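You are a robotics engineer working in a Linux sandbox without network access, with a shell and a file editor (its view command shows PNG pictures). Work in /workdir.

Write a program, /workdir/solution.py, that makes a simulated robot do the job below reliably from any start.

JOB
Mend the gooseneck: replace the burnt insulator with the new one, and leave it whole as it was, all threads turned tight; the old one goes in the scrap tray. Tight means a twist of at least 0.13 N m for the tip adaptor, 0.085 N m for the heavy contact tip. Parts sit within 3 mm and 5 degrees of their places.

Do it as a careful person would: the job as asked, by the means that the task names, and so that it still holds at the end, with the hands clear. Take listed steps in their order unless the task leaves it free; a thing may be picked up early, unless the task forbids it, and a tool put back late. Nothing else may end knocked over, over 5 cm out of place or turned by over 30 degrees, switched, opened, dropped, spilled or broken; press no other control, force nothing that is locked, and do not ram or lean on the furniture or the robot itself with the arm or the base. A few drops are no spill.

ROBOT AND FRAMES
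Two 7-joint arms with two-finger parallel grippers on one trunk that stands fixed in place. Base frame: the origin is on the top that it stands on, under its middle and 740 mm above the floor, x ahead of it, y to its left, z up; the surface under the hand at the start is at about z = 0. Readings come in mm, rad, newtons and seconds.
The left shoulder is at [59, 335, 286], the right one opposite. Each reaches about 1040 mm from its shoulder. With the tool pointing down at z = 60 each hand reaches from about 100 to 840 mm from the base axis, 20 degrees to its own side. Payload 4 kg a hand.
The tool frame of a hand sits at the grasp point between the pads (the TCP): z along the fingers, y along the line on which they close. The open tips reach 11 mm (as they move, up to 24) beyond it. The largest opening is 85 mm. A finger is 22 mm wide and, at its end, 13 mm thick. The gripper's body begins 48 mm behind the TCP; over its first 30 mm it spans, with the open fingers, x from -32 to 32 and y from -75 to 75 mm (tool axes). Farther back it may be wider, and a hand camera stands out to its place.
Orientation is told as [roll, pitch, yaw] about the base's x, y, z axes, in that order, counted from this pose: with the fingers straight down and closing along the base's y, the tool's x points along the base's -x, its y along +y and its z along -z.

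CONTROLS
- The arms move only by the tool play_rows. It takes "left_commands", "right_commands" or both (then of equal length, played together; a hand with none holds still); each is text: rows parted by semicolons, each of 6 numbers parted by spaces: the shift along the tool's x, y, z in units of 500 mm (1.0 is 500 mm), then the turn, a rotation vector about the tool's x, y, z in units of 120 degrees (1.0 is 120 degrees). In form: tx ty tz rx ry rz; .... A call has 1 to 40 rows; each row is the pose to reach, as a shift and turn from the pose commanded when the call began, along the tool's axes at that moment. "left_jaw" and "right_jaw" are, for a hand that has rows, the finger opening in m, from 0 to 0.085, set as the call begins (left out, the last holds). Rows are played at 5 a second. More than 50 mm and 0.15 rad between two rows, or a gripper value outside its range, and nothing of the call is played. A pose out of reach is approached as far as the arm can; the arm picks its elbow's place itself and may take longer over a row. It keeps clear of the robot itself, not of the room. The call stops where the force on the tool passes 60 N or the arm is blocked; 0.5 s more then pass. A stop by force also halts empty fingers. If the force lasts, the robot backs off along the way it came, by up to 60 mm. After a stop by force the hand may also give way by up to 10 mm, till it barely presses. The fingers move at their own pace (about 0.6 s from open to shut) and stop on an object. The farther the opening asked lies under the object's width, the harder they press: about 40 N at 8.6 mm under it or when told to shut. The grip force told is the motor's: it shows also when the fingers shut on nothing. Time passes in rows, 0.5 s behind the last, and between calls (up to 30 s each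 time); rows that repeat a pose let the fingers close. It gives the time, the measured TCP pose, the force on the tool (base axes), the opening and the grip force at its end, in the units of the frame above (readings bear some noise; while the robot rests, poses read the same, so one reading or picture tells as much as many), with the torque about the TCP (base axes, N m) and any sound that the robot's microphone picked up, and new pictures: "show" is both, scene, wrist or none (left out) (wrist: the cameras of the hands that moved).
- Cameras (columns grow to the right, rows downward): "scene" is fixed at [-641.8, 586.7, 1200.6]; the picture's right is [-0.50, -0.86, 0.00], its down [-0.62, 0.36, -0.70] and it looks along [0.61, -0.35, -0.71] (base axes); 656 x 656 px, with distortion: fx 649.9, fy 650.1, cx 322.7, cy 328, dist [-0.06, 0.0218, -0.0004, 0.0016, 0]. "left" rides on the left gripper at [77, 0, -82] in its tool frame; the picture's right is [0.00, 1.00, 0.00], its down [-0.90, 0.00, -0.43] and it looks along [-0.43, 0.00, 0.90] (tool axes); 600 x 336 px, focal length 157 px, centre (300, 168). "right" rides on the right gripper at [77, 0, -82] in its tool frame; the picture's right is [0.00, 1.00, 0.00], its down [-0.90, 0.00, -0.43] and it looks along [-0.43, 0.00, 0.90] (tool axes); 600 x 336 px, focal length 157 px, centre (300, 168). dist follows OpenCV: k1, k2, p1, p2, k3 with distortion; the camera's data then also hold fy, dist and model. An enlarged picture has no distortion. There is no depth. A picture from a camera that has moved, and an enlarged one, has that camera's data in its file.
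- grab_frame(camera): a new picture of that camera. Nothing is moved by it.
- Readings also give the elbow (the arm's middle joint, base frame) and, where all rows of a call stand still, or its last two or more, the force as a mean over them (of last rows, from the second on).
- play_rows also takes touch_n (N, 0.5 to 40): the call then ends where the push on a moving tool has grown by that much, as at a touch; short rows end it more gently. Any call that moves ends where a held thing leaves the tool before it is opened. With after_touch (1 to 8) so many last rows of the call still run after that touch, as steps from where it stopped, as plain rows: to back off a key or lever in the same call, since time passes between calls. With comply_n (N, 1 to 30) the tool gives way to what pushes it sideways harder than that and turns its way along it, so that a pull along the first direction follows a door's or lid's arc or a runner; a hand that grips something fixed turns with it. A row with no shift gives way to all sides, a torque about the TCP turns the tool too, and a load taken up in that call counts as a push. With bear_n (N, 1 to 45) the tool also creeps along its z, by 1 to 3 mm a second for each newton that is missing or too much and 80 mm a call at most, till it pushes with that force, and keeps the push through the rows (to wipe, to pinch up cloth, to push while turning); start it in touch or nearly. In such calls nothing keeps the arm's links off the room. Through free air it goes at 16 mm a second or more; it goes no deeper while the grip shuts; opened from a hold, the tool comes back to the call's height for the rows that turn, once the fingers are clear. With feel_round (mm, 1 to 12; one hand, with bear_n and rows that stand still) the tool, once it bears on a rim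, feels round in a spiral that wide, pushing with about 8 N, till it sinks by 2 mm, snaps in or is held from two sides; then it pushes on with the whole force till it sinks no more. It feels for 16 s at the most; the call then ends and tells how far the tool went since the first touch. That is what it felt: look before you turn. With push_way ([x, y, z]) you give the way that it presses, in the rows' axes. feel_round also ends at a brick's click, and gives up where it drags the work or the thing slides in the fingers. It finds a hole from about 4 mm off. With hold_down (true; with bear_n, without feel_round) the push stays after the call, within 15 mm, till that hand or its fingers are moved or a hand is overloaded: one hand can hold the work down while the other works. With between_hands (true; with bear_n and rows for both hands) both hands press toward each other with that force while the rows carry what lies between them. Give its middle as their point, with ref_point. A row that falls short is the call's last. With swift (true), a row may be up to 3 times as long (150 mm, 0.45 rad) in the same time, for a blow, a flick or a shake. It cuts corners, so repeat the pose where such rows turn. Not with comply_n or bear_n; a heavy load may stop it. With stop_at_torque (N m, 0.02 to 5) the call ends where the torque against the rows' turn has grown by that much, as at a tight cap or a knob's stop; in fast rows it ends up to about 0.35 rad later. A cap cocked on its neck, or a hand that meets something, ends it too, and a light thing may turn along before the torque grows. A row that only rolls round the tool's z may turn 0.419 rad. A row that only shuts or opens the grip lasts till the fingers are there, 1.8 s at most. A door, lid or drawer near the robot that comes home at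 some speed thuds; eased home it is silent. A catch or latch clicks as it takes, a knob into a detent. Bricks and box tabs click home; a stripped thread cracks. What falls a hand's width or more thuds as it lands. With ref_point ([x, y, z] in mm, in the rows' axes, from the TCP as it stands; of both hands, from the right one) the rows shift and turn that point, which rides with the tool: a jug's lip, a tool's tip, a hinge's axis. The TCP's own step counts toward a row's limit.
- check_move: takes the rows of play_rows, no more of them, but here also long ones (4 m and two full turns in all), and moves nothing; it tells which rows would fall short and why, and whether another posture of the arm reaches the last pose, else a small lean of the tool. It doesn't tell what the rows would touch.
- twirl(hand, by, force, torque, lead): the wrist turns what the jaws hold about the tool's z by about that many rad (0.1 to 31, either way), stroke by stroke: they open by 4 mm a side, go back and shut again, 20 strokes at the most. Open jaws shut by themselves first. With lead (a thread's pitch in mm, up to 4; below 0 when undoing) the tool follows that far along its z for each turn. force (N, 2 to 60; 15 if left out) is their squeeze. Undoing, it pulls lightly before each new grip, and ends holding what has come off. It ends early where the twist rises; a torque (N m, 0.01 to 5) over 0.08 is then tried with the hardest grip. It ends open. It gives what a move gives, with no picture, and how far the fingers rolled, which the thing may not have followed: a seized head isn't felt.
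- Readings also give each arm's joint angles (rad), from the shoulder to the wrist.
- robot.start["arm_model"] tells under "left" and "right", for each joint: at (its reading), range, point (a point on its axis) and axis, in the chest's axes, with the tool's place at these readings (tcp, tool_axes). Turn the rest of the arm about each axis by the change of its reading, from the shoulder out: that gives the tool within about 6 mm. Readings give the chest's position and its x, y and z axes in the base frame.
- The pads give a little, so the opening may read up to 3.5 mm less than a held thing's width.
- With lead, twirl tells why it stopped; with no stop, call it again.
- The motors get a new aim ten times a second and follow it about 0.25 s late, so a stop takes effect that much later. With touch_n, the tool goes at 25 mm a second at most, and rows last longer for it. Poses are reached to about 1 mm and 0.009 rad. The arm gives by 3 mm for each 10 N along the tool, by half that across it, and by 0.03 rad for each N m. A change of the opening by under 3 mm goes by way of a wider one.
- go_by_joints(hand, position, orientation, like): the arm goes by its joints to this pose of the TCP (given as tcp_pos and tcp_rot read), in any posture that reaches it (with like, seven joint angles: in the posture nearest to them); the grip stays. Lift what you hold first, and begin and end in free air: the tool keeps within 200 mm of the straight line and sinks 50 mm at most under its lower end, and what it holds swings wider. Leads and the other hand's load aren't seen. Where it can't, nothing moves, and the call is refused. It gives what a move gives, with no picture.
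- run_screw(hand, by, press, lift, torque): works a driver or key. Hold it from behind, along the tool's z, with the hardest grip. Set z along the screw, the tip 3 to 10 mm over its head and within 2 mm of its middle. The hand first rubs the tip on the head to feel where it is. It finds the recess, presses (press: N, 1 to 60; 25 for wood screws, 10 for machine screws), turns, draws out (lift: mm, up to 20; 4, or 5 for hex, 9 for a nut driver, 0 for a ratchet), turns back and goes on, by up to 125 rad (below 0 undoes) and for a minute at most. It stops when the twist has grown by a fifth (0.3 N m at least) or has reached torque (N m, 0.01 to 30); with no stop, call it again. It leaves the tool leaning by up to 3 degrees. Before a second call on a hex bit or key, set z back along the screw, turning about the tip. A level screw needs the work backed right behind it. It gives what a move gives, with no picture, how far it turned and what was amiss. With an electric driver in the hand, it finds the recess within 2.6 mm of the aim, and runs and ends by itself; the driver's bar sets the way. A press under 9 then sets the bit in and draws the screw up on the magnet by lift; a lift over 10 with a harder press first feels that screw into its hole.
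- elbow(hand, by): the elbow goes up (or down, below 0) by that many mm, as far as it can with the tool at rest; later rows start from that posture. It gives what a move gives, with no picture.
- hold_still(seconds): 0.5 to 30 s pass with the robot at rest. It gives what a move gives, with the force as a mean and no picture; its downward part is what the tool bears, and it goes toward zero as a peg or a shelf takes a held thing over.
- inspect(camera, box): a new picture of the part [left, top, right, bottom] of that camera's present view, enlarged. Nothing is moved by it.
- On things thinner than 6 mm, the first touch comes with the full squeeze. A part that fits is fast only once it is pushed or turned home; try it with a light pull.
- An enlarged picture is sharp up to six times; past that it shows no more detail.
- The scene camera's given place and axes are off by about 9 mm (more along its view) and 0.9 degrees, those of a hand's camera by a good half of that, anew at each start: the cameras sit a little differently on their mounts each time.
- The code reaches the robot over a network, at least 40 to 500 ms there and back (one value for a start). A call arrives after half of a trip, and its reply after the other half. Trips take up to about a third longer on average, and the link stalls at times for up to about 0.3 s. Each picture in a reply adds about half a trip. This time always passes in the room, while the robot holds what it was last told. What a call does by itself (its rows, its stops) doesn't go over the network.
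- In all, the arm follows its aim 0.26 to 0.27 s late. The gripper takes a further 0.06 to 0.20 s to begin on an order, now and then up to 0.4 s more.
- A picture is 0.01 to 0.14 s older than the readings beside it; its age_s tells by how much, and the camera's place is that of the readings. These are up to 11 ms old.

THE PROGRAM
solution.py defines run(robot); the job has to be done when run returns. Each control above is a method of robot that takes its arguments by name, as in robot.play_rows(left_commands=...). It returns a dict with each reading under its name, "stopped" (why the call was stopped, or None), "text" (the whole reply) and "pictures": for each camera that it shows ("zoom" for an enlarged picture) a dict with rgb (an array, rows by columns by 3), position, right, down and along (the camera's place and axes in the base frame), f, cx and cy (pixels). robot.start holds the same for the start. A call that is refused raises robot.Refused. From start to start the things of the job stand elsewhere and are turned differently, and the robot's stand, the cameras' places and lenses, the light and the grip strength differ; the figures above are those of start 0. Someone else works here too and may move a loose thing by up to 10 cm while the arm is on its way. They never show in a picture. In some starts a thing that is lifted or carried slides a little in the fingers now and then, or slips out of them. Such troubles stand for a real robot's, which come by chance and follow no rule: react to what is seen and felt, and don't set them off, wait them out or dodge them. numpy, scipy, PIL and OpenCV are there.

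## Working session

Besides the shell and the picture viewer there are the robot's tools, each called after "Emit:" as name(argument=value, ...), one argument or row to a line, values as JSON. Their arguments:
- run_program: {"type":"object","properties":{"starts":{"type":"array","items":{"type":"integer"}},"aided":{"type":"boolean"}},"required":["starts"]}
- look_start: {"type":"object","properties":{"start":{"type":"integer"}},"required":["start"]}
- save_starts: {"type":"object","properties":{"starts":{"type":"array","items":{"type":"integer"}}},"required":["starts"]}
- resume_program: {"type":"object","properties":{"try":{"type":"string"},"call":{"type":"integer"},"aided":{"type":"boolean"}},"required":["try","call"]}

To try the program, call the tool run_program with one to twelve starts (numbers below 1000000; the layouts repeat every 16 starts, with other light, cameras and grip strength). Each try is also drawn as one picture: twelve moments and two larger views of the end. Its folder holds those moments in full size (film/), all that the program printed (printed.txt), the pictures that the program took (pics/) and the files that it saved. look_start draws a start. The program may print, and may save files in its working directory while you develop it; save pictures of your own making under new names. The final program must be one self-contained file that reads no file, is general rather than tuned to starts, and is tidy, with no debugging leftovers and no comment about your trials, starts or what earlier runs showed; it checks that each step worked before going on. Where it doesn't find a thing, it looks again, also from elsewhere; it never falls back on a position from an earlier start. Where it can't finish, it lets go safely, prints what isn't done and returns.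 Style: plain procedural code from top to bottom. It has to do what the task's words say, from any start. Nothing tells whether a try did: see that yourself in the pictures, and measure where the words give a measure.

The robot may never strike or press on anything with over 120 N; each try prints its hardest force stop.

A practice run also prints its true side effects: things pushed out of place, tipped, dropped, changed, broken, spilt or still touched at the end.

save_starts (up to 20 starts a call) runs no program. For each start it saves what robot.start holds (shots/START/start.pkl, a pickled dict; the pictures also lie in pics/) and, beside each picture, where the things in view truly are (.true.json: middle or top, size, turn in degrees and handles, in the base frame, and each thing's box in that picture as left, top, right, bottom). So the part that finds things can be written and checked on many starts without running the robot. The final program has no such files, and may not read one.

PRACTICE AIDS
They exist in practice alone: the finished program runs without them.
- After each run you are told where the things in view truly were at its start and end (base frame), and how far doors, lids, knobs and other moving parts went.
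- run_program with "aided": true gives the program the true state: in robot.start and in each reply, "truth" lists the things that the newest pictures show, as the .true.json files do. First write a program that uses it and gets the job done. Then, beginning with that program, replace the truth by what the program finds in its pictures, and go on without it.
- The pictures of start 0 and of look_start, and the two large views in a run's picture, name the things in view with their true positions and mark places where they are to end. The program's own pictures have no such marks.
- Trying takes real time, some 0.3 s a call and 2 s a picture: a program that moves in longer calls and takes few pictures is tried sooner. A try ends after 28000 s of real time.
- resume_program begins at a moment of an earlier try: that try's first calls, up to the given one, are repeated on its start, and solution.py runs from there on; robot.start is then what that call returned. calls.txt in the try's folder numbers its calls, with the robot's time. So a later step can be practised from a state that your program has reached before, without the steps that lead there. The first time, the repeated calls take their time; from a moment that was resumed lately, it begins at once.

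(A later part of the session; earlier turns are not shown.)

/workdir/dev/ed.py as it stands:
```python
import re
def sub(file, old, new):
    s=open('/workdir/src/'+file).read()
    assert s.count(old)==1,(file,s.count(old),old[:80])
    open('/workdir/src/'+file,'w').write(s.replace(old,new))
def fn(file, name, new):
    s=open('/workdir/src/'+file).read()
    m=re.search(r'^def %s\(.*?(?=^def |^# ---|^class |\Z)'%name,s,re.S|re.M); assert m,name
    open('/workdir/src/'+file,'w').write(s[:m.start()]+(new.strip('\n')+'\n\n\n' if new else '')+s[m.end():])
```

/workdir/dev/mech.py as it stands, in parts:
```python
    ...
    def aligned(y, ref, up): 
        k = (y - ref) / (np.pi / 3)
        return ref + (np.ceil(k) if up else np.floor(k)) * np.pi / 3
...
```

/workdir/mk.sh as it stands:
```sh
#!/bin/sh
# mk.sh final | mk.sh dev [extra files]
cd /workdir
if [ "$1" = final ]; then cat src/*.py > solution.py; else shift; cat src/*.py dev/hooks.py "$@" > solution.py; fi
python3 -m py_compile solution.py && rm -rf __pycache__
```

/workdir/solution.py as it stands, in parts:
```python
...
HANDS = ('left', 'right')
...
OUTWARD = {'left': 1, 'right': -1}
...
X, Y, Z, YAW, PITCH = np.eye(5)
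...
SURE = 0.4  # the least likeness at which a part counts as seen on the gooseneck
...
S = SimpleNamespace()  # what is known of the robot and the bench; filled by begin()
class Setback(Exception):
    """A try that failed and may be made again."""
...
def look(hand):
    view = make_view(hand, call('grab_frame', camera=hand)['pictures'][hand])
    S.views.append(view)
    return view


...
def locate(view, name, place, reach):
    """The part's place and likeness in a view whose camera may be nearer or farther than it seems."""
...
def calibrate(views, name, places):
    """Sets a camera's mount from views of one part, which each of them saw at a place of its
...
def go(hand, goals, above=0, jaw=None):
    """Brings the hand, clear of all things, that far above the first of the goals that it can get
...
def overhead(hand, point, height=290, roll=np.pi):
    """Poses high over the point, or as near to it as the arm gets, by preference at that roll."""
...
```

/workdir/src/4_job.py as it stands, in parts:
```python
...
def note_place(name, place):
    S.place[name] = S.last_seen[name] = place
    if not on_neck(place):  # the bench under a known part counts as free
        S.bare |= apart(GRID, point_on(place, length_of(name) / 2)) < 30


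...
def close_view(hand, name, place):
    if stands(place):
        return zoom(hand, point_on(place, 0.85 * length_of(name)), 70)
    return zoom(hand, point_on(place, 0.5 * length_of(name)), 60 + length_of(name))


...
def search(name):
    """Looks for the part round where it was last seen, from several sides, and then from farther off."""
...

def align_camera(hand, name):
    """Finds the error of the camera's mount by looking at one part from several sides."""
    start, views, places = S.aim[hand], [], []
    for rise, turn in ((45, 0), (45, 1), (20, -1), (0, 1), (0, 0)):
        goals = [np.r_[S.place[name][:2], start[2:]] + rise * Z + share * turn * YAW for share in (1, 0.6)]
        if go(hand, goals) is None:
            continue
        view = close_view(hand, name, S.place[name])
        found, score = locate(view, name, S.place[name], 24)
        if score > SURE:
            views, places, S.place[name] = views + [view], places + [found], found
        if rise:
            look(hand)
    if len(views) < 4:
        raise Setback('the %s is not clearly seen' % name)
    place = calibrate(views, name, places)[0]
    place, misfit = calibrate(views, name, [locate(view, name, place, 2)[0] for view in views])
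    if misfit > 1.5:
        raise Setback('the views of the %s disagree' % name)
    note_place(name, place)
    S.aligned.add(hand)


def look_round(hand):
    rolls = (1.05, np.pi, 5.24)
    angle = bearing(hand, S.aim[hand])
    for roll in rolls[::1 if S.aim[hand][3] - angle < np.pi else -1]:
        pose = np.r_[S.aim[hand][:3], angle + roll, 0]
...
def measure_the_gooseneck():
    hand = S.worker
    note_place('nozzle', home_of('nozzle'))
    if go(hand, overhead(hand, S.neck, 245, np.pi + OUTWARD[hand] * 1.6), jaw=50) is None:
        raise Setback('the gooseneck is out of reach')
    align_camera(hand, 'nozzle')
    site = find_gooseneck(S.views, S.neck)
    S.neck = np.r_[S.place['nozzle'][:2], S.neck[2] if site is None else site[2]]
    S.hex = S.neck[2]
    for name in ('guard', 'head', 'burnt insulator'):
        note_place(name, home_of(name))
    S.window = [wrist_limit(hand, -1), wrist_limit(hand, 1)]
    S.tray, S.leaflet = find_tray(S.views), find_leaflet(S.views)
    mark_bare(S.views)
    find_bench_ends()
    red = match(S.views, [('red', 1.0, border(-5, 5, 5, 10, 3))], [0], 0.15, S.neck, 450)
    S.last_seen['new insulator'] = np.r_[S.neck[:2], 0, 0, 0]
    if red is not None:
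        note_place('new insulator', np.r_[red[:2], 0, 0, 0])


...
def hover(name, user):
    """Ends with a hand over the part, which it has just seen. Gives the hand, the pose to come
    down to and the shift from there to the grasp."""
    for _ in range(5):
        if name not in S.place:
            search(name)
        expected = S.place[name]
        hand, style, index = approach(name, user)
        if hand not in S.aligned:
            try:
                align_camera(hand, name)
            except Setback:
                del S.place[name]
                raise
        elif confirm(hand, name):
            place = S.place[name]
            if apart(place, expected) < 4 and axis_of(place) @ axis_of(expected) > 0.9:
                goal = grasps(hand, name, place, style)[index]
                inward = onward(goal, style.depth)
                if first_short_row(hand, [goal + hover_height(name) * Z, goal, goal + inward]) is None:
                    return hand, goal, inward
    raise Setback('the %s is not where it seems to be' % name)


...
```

```bash
cd /workdir; grep -c "leant on" runs/048*/log.txt; dev/lg 048_start13 190 | awk '/INJECT low head/{p=1} p' | grep -v "> 0\.[0-3][0-9] mid\|go .* \[0\]" | head -50; echo; dev/lg 048_start4 170 | grep -v "refine\|\[0\]" | sed -n '/take_off guard/,/put_on new/p' | head -70
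```

```text
runs/048_start1/log.txt:0
runs/048_start11/log.txt:0
runs/048_start13/log.txt:0
runs/048_start4/log.txt:0
runs/048_start7/log.txt:0
 453.4 #400   INJECT low head
 496.7 #574   SETBACK the head slipped out of the fingers
 496.7 #574  > back_off
 498.9 #576  > take_off head
 498.9 #576   > grab head left
 498.9 #576    > search head
 504.8 #578     = go left [17] -> [ 202.5  -285.2   290.      1.81    0.  ]
 504.8 #580     = refine _ head _ [3] 2.5 -> 0.73 mid [ 156.29 -364.1     9.2 ] [5.34 1.57] T([156.0, -364.0, 10.0] tilt 90 yaw -144.0 @580)
 504.8 #583     = refine _ head _ [3] 2.5 -> 0.40 mid [ 225.12 -227.19    9.2 ] [0.42 1.57] T([156.0, -364.0, 10.0] tilt 90 yaw -144.0 @583)
 504.8 #585     = refine _ head _ [3] 2.5 -> 0.73 mid [ 156.29 -364.06    9.2 ] [5.34 1.57] T([156.0, -364.0, 10.0] tilt 90 yaw -144.0 @585)
 504.8 #587     = refine _ head _ [3] 1.0 -> 0.76 mid [ 156.49 -363.91    9.2 ] [5.36 1.57] T([156.0, -364.0, 10.0] tilt 90 yaw -144.0 @587)
 504.8 #587     > rest left
 551.0 #604    = go right [2] 55 33.4 -> [ 176.18 -390.22   69.29    2.21   -0.6 ]
 551.0 #604    > align_camera right head
 562.5 #629     = go right [2] -> None
 562.5 #637     = go right [2] -> None
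 562.5 #645     = go right [2] -> None
 562.5 #653     = go right [2] -> None
 562.5 #661     = go right [2] -> None
 562.5 #661     SETBACK the head is not clearly seen
 562.5 #661  > back_off
 573.1 #663  > take_off head
 573.1 #663   > grab head left
 573.1 #663    > search head
 573.1 #663      > rest right
 607.8 #749     = go left [17] -> [ 124.52 -316.79  290.      3.43    0.  ]
 640.1 #799     = go left [17] -> [ 124.52 -316.79  290.      3.43    0.  ]
 666.3 #813     = go left [17] -> [ 124.52 -316.79  290.      3.43    0.  ]
 693.5 #823     = go left [17] -> [ 304.8  -272.14  290.      1.97    0.  ]
 725.1 #833     = go left [17] -> [ 225.03 -148.68  290.      1.91    0.  ]
 725.1 #840     = refine _ head _ [3] 2.5 -> 0.47 mid [ 163.3  -352.02    9.2 ] [4.38 1.57] T([156.0, -364.0, 10.0] tilt 90 yaw -144.0 @840)
 750.7 #844     = go left [17] -> [  25.03 -148.68  290.      1.51    0.  ]
 792.0 #991     = go left [17] -> None
 792.0 #991      > rest left
 810.1 #992     = go right [17] -> None
 815.2 #994     = go right [17] -> [   6.12 -584.35  290.      1.37    0.  ]
 815.2 #998     = refine _ head _ [3] 2.5 -> 0.60 mid [ 163.05 -345.73    9.2 ] [5.32 1.57] T([156.0, -364.0, 10.0] tilt 90 yaw -144.0 @998)
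 815.2 #1000     = refine _ head _ [3] 1.0 -> 0.66 mid [ 164.45 -348.19    9.2 ] [5.35 1.57] T([156.0, -364.0, 10.0] tilt 90 yaw -144.0 @1000)
 815.2 #1000    SETBACK no hand can get at the head
 815.2 #1000  > back_off
 830.0 #1002  > take_off head
 830.0 #1002   > grab head left
 830.0 #1002    > search head
 830.0 #1002      > rest right
 851.5 #1039     = go left [17] -> [ 133.2  -306.01  290.      3.44    0.  ]
 886.6 #1090     = go left [17] -> [ 133.2  -306.01  290.      3.44    0.  ]
 911.6 #1104     = go left [17] -> [ 133.2  -306.01  290.      3.44    0.  ]
 937.0 #1114     = go left [17] -> [ 316.54 -267.23  290.      1.98    0.  ]
 967.3 #1124     = go left [17] -> [ 233.2  -132.8   290.      1.94    0.  ]
 989.3 #1134     = go left [17] -> [  33.2  -132.8   290.      1.52    0.  ]

 107.4 #64  > take_off guard
 107.4 #64   > grab guard left
 111.2 #66    = go left [8] 55 35.6 -> [ 202.38 -284.32  197.5     3.21    0.  ]
 118.3 #71    = lower left [ 202.38 -284.32  197.5     3.21    0.  ] 0 4 -> 0.0
 122.1 #73   > set_down left left
 129.2 #75    = go left [2] 45 -> [155.42 -74.6   27.3    0.76   0.  ]
 133.8 #77     TROUBLE drop
 133.8 #77     SETBACK the guard slipped out of the fingers
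 133.8 #77  > back_off
 137.2 #79  > take_off guard
 137.2 #79   > grab guard left
 137.2 #79    > search guard
 141.1 #81     = go left [17] -> [155.   -75.1  290.     1.81   0.  ]
 157.2 #92    = go left [1] 55 35.6 -> [143.5  -74.85  26.5    0.73   0.  ]
 164.4 #97    = lower left [144.25 -75.85  26.5    0.73   0.  ] 0 4 -> 0.0
 168.0 #99   > set_down left left
 172.0 #101    = go left [6] 45 -> [ -74.71 -154.8    25.9     0.61    0.  ]
 178.3 #103    = lower left [ -74.71 -154.8    25.9     0.61    0.  ] 16 2.5 -> -0.3
 178.3 #103    > release left [ -75. -155.    0.    0.    0.]
 181.5 #106  > loosen_adaptor
 190.7 #111   = go left [3] 55 33.4 -> [ 202.38 -284.32  199.5     1.31    0.  ]
 200.1 #116   = lower left [ 202.38 -284.32  166.  ] 0 4 -> 0.0
 207.2 #121  > take_off head
 207.2 #121   > grab head left
 209.7 #123    = go left [3] 55 33.4 -> [ 202.38 -284.32  199.5     1.83    0.  ]
 216.9 #128    = lower left [ 202.38 -284.32  199.5     1.83    0.  ] 0 4 -> 0.0
 218.3 #129    > unscrew left
 312.6 #161   > set_down left left
 320.1 #163    = go left [6] 45 -> [155.1  -74.14  69.5    1.46   0.  ]
 326.2 #165    = lower left [155.1  -74.14  69.5    1.46   0.  ] 16 2.5 -> 0.4
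 326.2 #165    > release left [155. -75.   0.   0.   0.]
 329.7 #168  > scrap_burnt_insulator
 329.7 #168   > grab burnt insulator left
 334.1 #170    = go left [8] 55 36.0 -> [ 202.38 -284.32  151.5     1.46    0.  ]
 341.2 #175    = lower left [ 202.38 -284.32  151.75    1.46    0.  ] 0 4 -> 0.0
 355.8 #184   = go left [3] 90 -> [ 440.56 -470.86   28.86    2.02    0.6 ]
 364.8 #187   = lower left [ 440.56 -470.86   28.86    2.02    0.6 ] 8 3 -> 2.9
 364.8 #187   > release left [ 447.99 -483.43    4.      0.      0.  ]
 368.0 #191  > put_on new insulator
```

```bash
cd /workdir; cat > /tmp/e.py <<'E'
exec(open('dev/ed.py').read())
J = '4_job.py'
fn(J, 'align_camera', '''def align_camera(hand, name):
    """Finds the error of the camera's mount by looking at one part from several sides.
    Tells whether there was room for that."""
    start, views, places, stations = S.aim[hand], [], [], 0
    for rise, turn in ((45, 0), (45, 1), (20, -1), (0, 1), (0, 0)):
        goals = [np.r_[S.place[name][:2], start[2:]] + rise * Z + share * turn * YAW for share in (1, 0.6)]
        if go(hand, goals) is None:
            continue
        stations += 1
        view = close_view(hand, name, S.place[name])
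        found, score = locate(view, name, S.place[name], 24)
        if score > SURE:
            views, places, S.place[name] = views + [view], places + [found], found
        if rise:
            look(hand)
    if stations < 4:
        return False
    if len(views) < 4:
        raise Setback('the %s is not clearly seen' % name)
    place = calibrate(views, name, places)[0]
    place, misfit = calibrate(views, name, [locate(view, name, place, 2)[0] for view in views])
    if misfit > 1.5:
        raise Setback('the views of the %s disagree' % name)
    note_place(name, place)
    S.aligned.add(hand)
    return True
''')
sub(J, '''    if go(hand, overhead(hand, S.neck, 245, np.pi + OUTWARD[hand] * 1.6), jaw=50) is None:
        raise Setback('the gooseneck is out of reach')
    align_camera(hand, 'nozzle')
''', '''    goal = go(hand, overhead(hand, S.neck, 245, np.pi + OUTWARD[hand] * 1.6), jaw=50)
    if goal is None or not align_camera(hand, 'nozzle'):
        raise Setback('the gooseneck is out of reach')
''')
sub(J, '''    for _ in range(5):
        if name not in S.place:
            search(name)
''', '''    to_align = set(HANDS) - S.aligned
    for _ in range(6):
        if name not in S.place:
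            search(name)
''')
sub(J, '''        if hand not in S.aligned:
            try:
''', '''        if hand in to_align:
            to_align.remove(hand)
            try:
''')
E
python3 /tmp/e.py; awk 'length>110' src/*.py; rm -rf src_049; cp -r src src_049; ./mk.sh final; python3 -m pyflakes solution.py 2>&1 | head; grep -nE "truth|open\(|pickle|import " solution.py; wc -l solution.py; md5sum solution.py
```

```text
python3.13: No module named pyflakes
11:import re
12:from itertools import product
13:from types import SimpleNamespace
15:import cv2
16:import numpy as np
17:from scipy.optimize import least_squares
18:from scipy.spatial.distance import cdist
19:from scipy.spatial.transform import Rotation
1591 solution.py
0bb462127c982d56ef9be616a39a321b  solution.py
```

Emit:
run_program(
  starts=[112,113,114,115,116,117,118,119,120,121,122,123],
)

```text
start 112: the program ran to its end; ended at 507 s after 282 calls; force stops 0; side effects: none; picture: runs/049_start112/film.png
truly, at the start (base frame, mm): insulator middle [153.0, 58.0, 8.0], turned -95.0 degrees; push-on nozzle middle [42.0, 155.0, 165.0], turned -90.0 degrees; scrap top [82.0, -179.0, 4.0], turned -124.0 degrees; grooved drive roll middle [292.0, -5.0, 10.0], turned -96.0 degrees; leaflet middle [272.0, 398.0, 133.0], turned -78.0 degrees
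truly, at the end (base frame, mm): spatter guard middle [42.0, 154.0, 178.0], turned -89.0 degrees; heavy contact tip middle [42.0, 155.0, 182.0], turned -89.0 degrees; push-on nozzle middle [42.0, 155.0, 165.0], turned -130.0 degrees; scrap top [82.0, -179.0, 4.0], turned -124.0 degrees; inlet guide middle [-48.0, -125.0, 20.0], turned -92.0 degrees; scrap tray middle [82.0, -179.0, 13.0], turned -124.0 degrees
The gooseneck is mended.

start 113: the program ran to its end; ended at 796 s after 427 calls; force stops 0; side effects: none; picture: runs/049_start113/film.png
truly, at the start (base frame, mm): insulator middle [190.0, -135.0, 8.0], turned 34.0 degrees; heavy contact tip middle [108.0, -205.0, 182.0], turned 90.0 degrees; push-on nozzle middle [108.0, -205.0, 165.0], turned 90.0 degrees; scrap top [72.0, 135.0, 4.0], turned 103.0 degrees
truly, at the end (base frame, mm): insulator middle [108.0, -205.0, 133.0], turned 41.0 degrees; gas diffuser middle [108.0, -205.0, 162.0], turned 81.0 degrees; spatter guard middle [108.0, -206.0, 178.0], turned 90.0 degrees; heavy contact tip middle [108.0, -205.0, 182.0], turned 62.0 degrees; push-on nozzle middle [108.0, -205.0, 165.0], turned 90.0 degrees; burnt insulator middle [68.0, 135.0, 12.0], turned 26.0 degrees; scrap top [72.0, 135.0, 4.0], turned 103.0 degrees; scrap tray middle [72.0, 135.0, 13.0], turned 103.0 degrees; inlet guide middle [198.0, 75.0, 20.0], turned 88.0 degrees
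Setback: the head is no longer in the fingers
The gooseneck is mended.

start 114: the program ran to its end; ended at 498 s after 282 calls; force stops 0; side effects: none; picture: runs/049_start114/film.png
truly, at the start (base frame, mm): insulator middle [258.0, -178.0, 8.0], turned -85.0 degrees; push-on nozzle middle [158.0, -155.0, 165.0], turned 90.0 degrees; scrap top [47.0, 164.0, 4.0], turned 75.0 degrees
truly, at the end (base frame, mm): spatter guard middle [157.0, -155.0, 178.0], turned 91.0 degrees; heavy contact tip middle [158.0, -155.0, 182.0], turned 64.0 degrees; push-on nozzle middle [158.0, -155.0, 165.0], turned 90.0 degrees; burnt insulator middle [44.0, 160.0, 12.0], turned 52.0 degrees; scrap top [47.0, 164.0, 4.0], turned 75.0 degrees; scrap tray middle [47.0, 164.0, 13.0], turned 75.0 degrees; inlet guide middle [248.0, 125.0, 20.0], turned 88.0 degrees
The gooseneck is mended.

start 115: the program ran to its end; ended at 572 s after 299 calls; force stops 0; side effects: none; picture: runs/049_start115/film.png
truly, at the start (base frame, mm): insulator middle [286.0, 198.0, 8.0], turned 152.0 degrees; heavy contact tip middle [210.0, 292.0, 182.0], turned -135.0 degrees; push-on nozzle middle [210.0, 292.0, 165.0], turned -135.0 degrees; scrap top [173.0, 74.0, 4.0], turned -122.0 degrees; leaflet middle [565.0, 223.0, 133.0], turned -150.0 degrees; grooved drive roll middle [274.0, 2.0, 10.0], turned -141.0 degrees
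truly, at the end (base frame, mm): insulator middle [210.0, 292.0, 133.0], turned -180.0 degrees; spatter guard middle [210.0, 291.0, 178.0], turned 9.0 degrees; heavy contact tip middle [210.0, 292.0, 182.0], turned -142.0 degrees; push-on nozzle middle [210.0, 292.0, 165.0], turned 166.0 degrees; burnt insulator middle [180.0, 71.0, 12.0], turned -98.0 degrees; scrap top [173.0, 74.0, 4.0], turned -122.0 degrees
The gooseneck is mended.

start 116: the program ran to its end; ended at 559 s after 306 calls; force stops 0; side effects: none; picture: runs/049_start116/film.png
truly, at the start (base frame, mm): insulator middle [203.0, -194.0, 8.0], turned 160.0 degrees; heavy contact tip middle [203.0, -285.0, 182.0], turned -45.0 degrees; push-on nozzle middle [203.0, -285.0, 165.0], turned -45.0 degrees; scrap top [442.0, -482.0, 4.0], turned -56.0 degrees; leaflet middle [319.0, -28.0, 133.0], turned -41.0 degrees; grooved drive roll middle [493.0, -221.0, 10.0], turned -51.0 degrees; inlet guide middle [337.0, -547.0, 20.0], turned -47.0 degrees; scrap tray middle [442.0, -482.0, 13.0], turned -56.0 degrees
truly, at the end (base frame, mm): spatter guard middle [203.0, -285.0, 178.0], turned -48.0 degrees; heavy contact tip middle [203.0, -285.0, 182.0], turned -94.0 degrees; push-on nozzle middle [203.0, -285.0, 165.0], turned -168.0 degrees; burnt insulator middle [448.0, -494.0, 12.0], turned -153.0 degrees; scrap top [442.0, -482.0, 4.0], turned -56.0 degrees; leaflet middle [319.0, -28.0, 133.0], turned -41.0 degrees
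The gooseneck is mended.

start 117: the program ran to its end; ended at 555 s after 319 calls; force stops 0; side effects: none; picture: runs/049_start117/film.png
truly, at the start (base frame, mm): insulator middle [306.0, -204.0, 8.0], turned -3.0 degrees; heavy contact tip middle [203.0, -285.0, 182.0], turned -45.0 degrees; push-on nozzle middle [203.0, -285.0, 165.0], turned -45.0 degrees; scrap top [518.0, -395.0, 4.0], turned -16.0 degrees; leaflet middle [371.0, 20.0, 133.0], turned -40.0 degrees; inlet guide middle [337.0, -547.0, 20.0], turned -47.0 degrees; scrap tray middle [518.0, -395.0, 13.0], turned -16.0 degrees; grooved drive roll middle [493.0, -221.0, 10.0], turned -51.0 degrees
truly, at the end (base frame, mm): spatter guard middle [203.0, -284.0, 178.0], turned -179.0 degrees; heavy contact tip middle [203.0, -285.0, 182.0], turned -90.0 degrees; push-on nozzle middle [203.0, -285.0, 165.0], turned -43.0 degrees; burnt insulator middle [523.0, -402.0, 12.0], turned -149.0 degrees; scrap top [518.0, -395.0, 4.0], turned -16.0 degrees; leaflet middle [371.0, 20.0, 133.0], turned -40.0 degrees
Setback: the fingers do not get round the guard
The gooseneck is mended.

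start 118: the program ran to its end; ended at 766 s after 400 calls; force stops 0; side effects: none; picture: runs/049_start118/film.png
truly, at the start (base frame, mm): push-on nozzle middle [108.0, -205.0, 165.0], turned 90.0 degrees; scrap top [86.0, 143.0, 4.0], turned 86.0 degrees
truly, at the end (base frame, mm): heavy contact tip middle [108.0, -205.0, 182.0], turned 95.0 degrees; push-on nozzle middle [108.0, -205.0, 165.0], turned 90.0 degrees; burnt insulator middle [86.0, 146.0, 12.0], turned 32.0 degrees; scrap top [86.0, 143.0, 4.0], turned 86.0 degrees; inlet guide middle [198.0, 75.0, 20.0], turned 88.0 degrees; scrap tray middle [86.0, 143.0, 13.0], turned 86.0 degrees
The gooseneck is mended.

start 119: the program crashed; ended at 19 s after 14 calls; force stops 0; side effects: none; picture: runs/049_start119/film.png
truly, at the start (base frame, mm): insulator middle [226.0, -198.0, 8.0], turned 55.0 degrees; heavy contact tip middle [203.0, -285.0, 182.0], turned -45.0 degrees; push-on nozzle middle [203.0, -285.0, 165.0], turned -45.0 degrees; scrap top [420.0, -362.0, 4.0], turned -15.0 degrees; leaflet middle [306.0, 50.0, 133.0], turned -39.0 degrees; grooved drive roll middle [493.0, -221.0, 10.0], turned -51.0 degrees
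truly, at the end (base frame, mm): insulator middle [226.0, -198.0, 8.0], turned 55.0 degrees; heavy contact tip middle [203.0, -285.0, 182.0], turned -45.0 degrees; push-on nozzle middle [203.0, -285.0, 165.0], turned -45.0 degrees; scrap top [420.0, -362.0, 4.0], turned -15.0 degrees; leaflet middle [306.0, 50.0, 133.0], turned -39.0 degrees; grooved drive roll middle [493.0, -221.0, 10.0], turned -51.0 degrees
Traceback (most recent call last):
  File "solution.py", line 1586, in run
    while steps and persist(*steps[0][1:]):
                    ~~~~~~~^^^^^^^^^^^^^^^
  File "solution.py", line 1539, in persist
    step(*arguments)
    ~~~~^^^^^^^^^^^^
  File "solution.py", line 1013, in find_the_gooseneck
    look_round(hand)
    ~~~~~~~~~~^^^^^^
  File "solution.py", line 1002, in look_round
    S.wood[hand] = wood_colour([view for view in S.views if view.hand == hand])
                   ~~~~~~~~~~~^^^^^^^^^^^^^^^^^^^^^^^^^^^^^^^^^^^^^^^^^^^^^^^^^
  File "solution.py", line 159, in wood_colour
    colours = np.concatenate([view.colour[::3, ::3].reshape(-1, 3) for view in views])
ValueError: need at least one array to concatenate

start 120: the program ran to its end; ended at 621 s after 407 calls; force stops 0; side effects: none; picture: runs/049_start120/film.png
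truly, at the start (base frame, mm): insulator middle [17.0, -106.0, 8.0], turned 128.0 degrees; push-on nozzle middle [108.0, -205.0, 165.0], turned 90.0 degrees; scrap top [106.0, 129.0, 4.0], turned 88.0 degrees
truly, at the end (base frame, mm): insulator middle [108.0, -205.0, 133.0], turned 138.0 degrees; spatter guard middle [108.0, -205.0, 178.0], turned 110.0 degrees; heavy contact tip middle [108.0, -205.0, 182.0], turned 98.0 degrees; push-on nozzle middle [108.0, -205.0, 165.0], turned 90.0 degrees; burnt insulator middle [101.0, 135.0, 12.0], turned 37.0 degrees; scrap top [106.0, 129.0, 4.0], turned 88.0 degrees; scrap tray middle [106.0, 129.0, 13.0], turned 88.0 degrees; inlet guide middle [198.0, 75.0, 20.0], turned 88.0 degrees
The gooseneck is mended.

start 121: the program ran to its end; ended at 497 s after 284 calls; force stops 0; side effects: none; picture: runs/049_start121/film.png
truly, at the start (base frame, mm): insulator middle [64.0, -121.0, 8.0], turned -170.0 degrees; heavy contact tip middle [158.0, -155.0, 182.0], turned 90.0 degrees; push-on nozzle middle [158.0, -155.0, 165.0], turned 90.0 degrees; scrap top [96.0, 177.0, 4.0], turned 56.0 degrees; inlet guide middle [248.0, 125.0, 20.0], turned 88.0 degrees
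truly, at the end (base frame, mm): spatter guard middle [158.0, -154.0, 178.0], turned 91.0 degrees; heavy contact tip middle [158.0, -155.0, 182.0], turned 67.0 degrees; push-on nozzle middle [158.0, -155.0, 165.0], turned 90.0 degrees; burnt insulator middle [95.0, 183.0, 12.0], turned 31.0 degrees; scrap top [96.0, 177.0, 4.0], turned 56.0 degrees; scrap tray middle [96.0, 177.0, 13.0], turned 56.0 degrees; inlet guide middle [248.0, 125.0, 20.0], turned 88.0 degrees
The gooseneck is mended.

start 122: the program ran to its end; ended at 920 s after 408 calls; force stops 0; side effects: none; picture: runs/049_start122/film.png
truly, at the start (base frame, mm): insulator middle [31.0, 159.0, 8.0], turned -153.0 degrees; heavy contact tip middle [210.0, 292.0, 182.0], turned -135.0 degrees; push-on nozzle middle [210.0, 292.0, 165.0], turned -135.0 degrees; scrap top [142.0, 45.0, 4.0], turned -135.0 degrees; leaflet middle [555.0, 228.0, 133.0], turned -142.0 degrees; grooved drive roll middle [274.0, 2.0, 10.0], turned -141.0 degrees
truly, at the end (base frame, mm): spatter guard middle [210.0, 291.0, 178.0], turned -61.0 degrees; heavy contact tip middle [210.0, 292.0, 182.0], turned 179.0 degrees; push-on nozzle middle [210.0, 292.0, 165.0], turned -91.0 degrees; burnt insulator middle [143.0, 44.0, 12.0], turned -149.0 degrees; scrap top [142.0, 45.0, 4.0], turned -135.0 degrees
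Setback: the head is no longer in the fingers
Setback: the head is not where it was put
The gooseneck is mended.

start 123: the program ran to its end; ended at 580 s after 354 calls; force stops 0; side effects: none; picture: runs/049_start123/film.png
truly, at the start (base frame, mm): insulator middle [137.0, -255.0, 8.0], turned -146.0 degrees; heavy contact tip middle [203.0, -285.0, 182.0], turned -45.0 degrees; push-on nozzle middle [203.0, -285.0, 165.0], turned -45.0 degrees; scrap top [435.0, -405.0, 4.0], turned -6.0 degrees; leaflet middle [309.0, 54.0, 133.0], turned -30.0 degrees
truly, at the end (base frame, mm): insulator middle [203.0, -285.0, 133.0], turned -118.0 degrees; gas diffuser middle [203.0, -285.0, 162.0], turned -50.0 degrees; spatter guard middle [203.0, -284.0, 178.0], turned -71.0 degrees; tip adaptor middle [203.0, -285.0, 150.0], turned -50.0 degrees; heavy contact tip middle [203.0, -285.0, 182.0], turned -71.0 degrees; push-on nozzle middle [203.0, -285.0, 165.0], turned -45.0 degrees; burnt insulator middle [441.0, -407.0, 12.0], turned 23.0 degrees; scrap top [435.0, -405.0, 4.0], turned -6.0 degrees; leaflet middle [309.0, 54.0, 133.0], turned -30.0 degrees
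Setback: the new insulator slipped out of the fingers
The gooseneck is mended.
```

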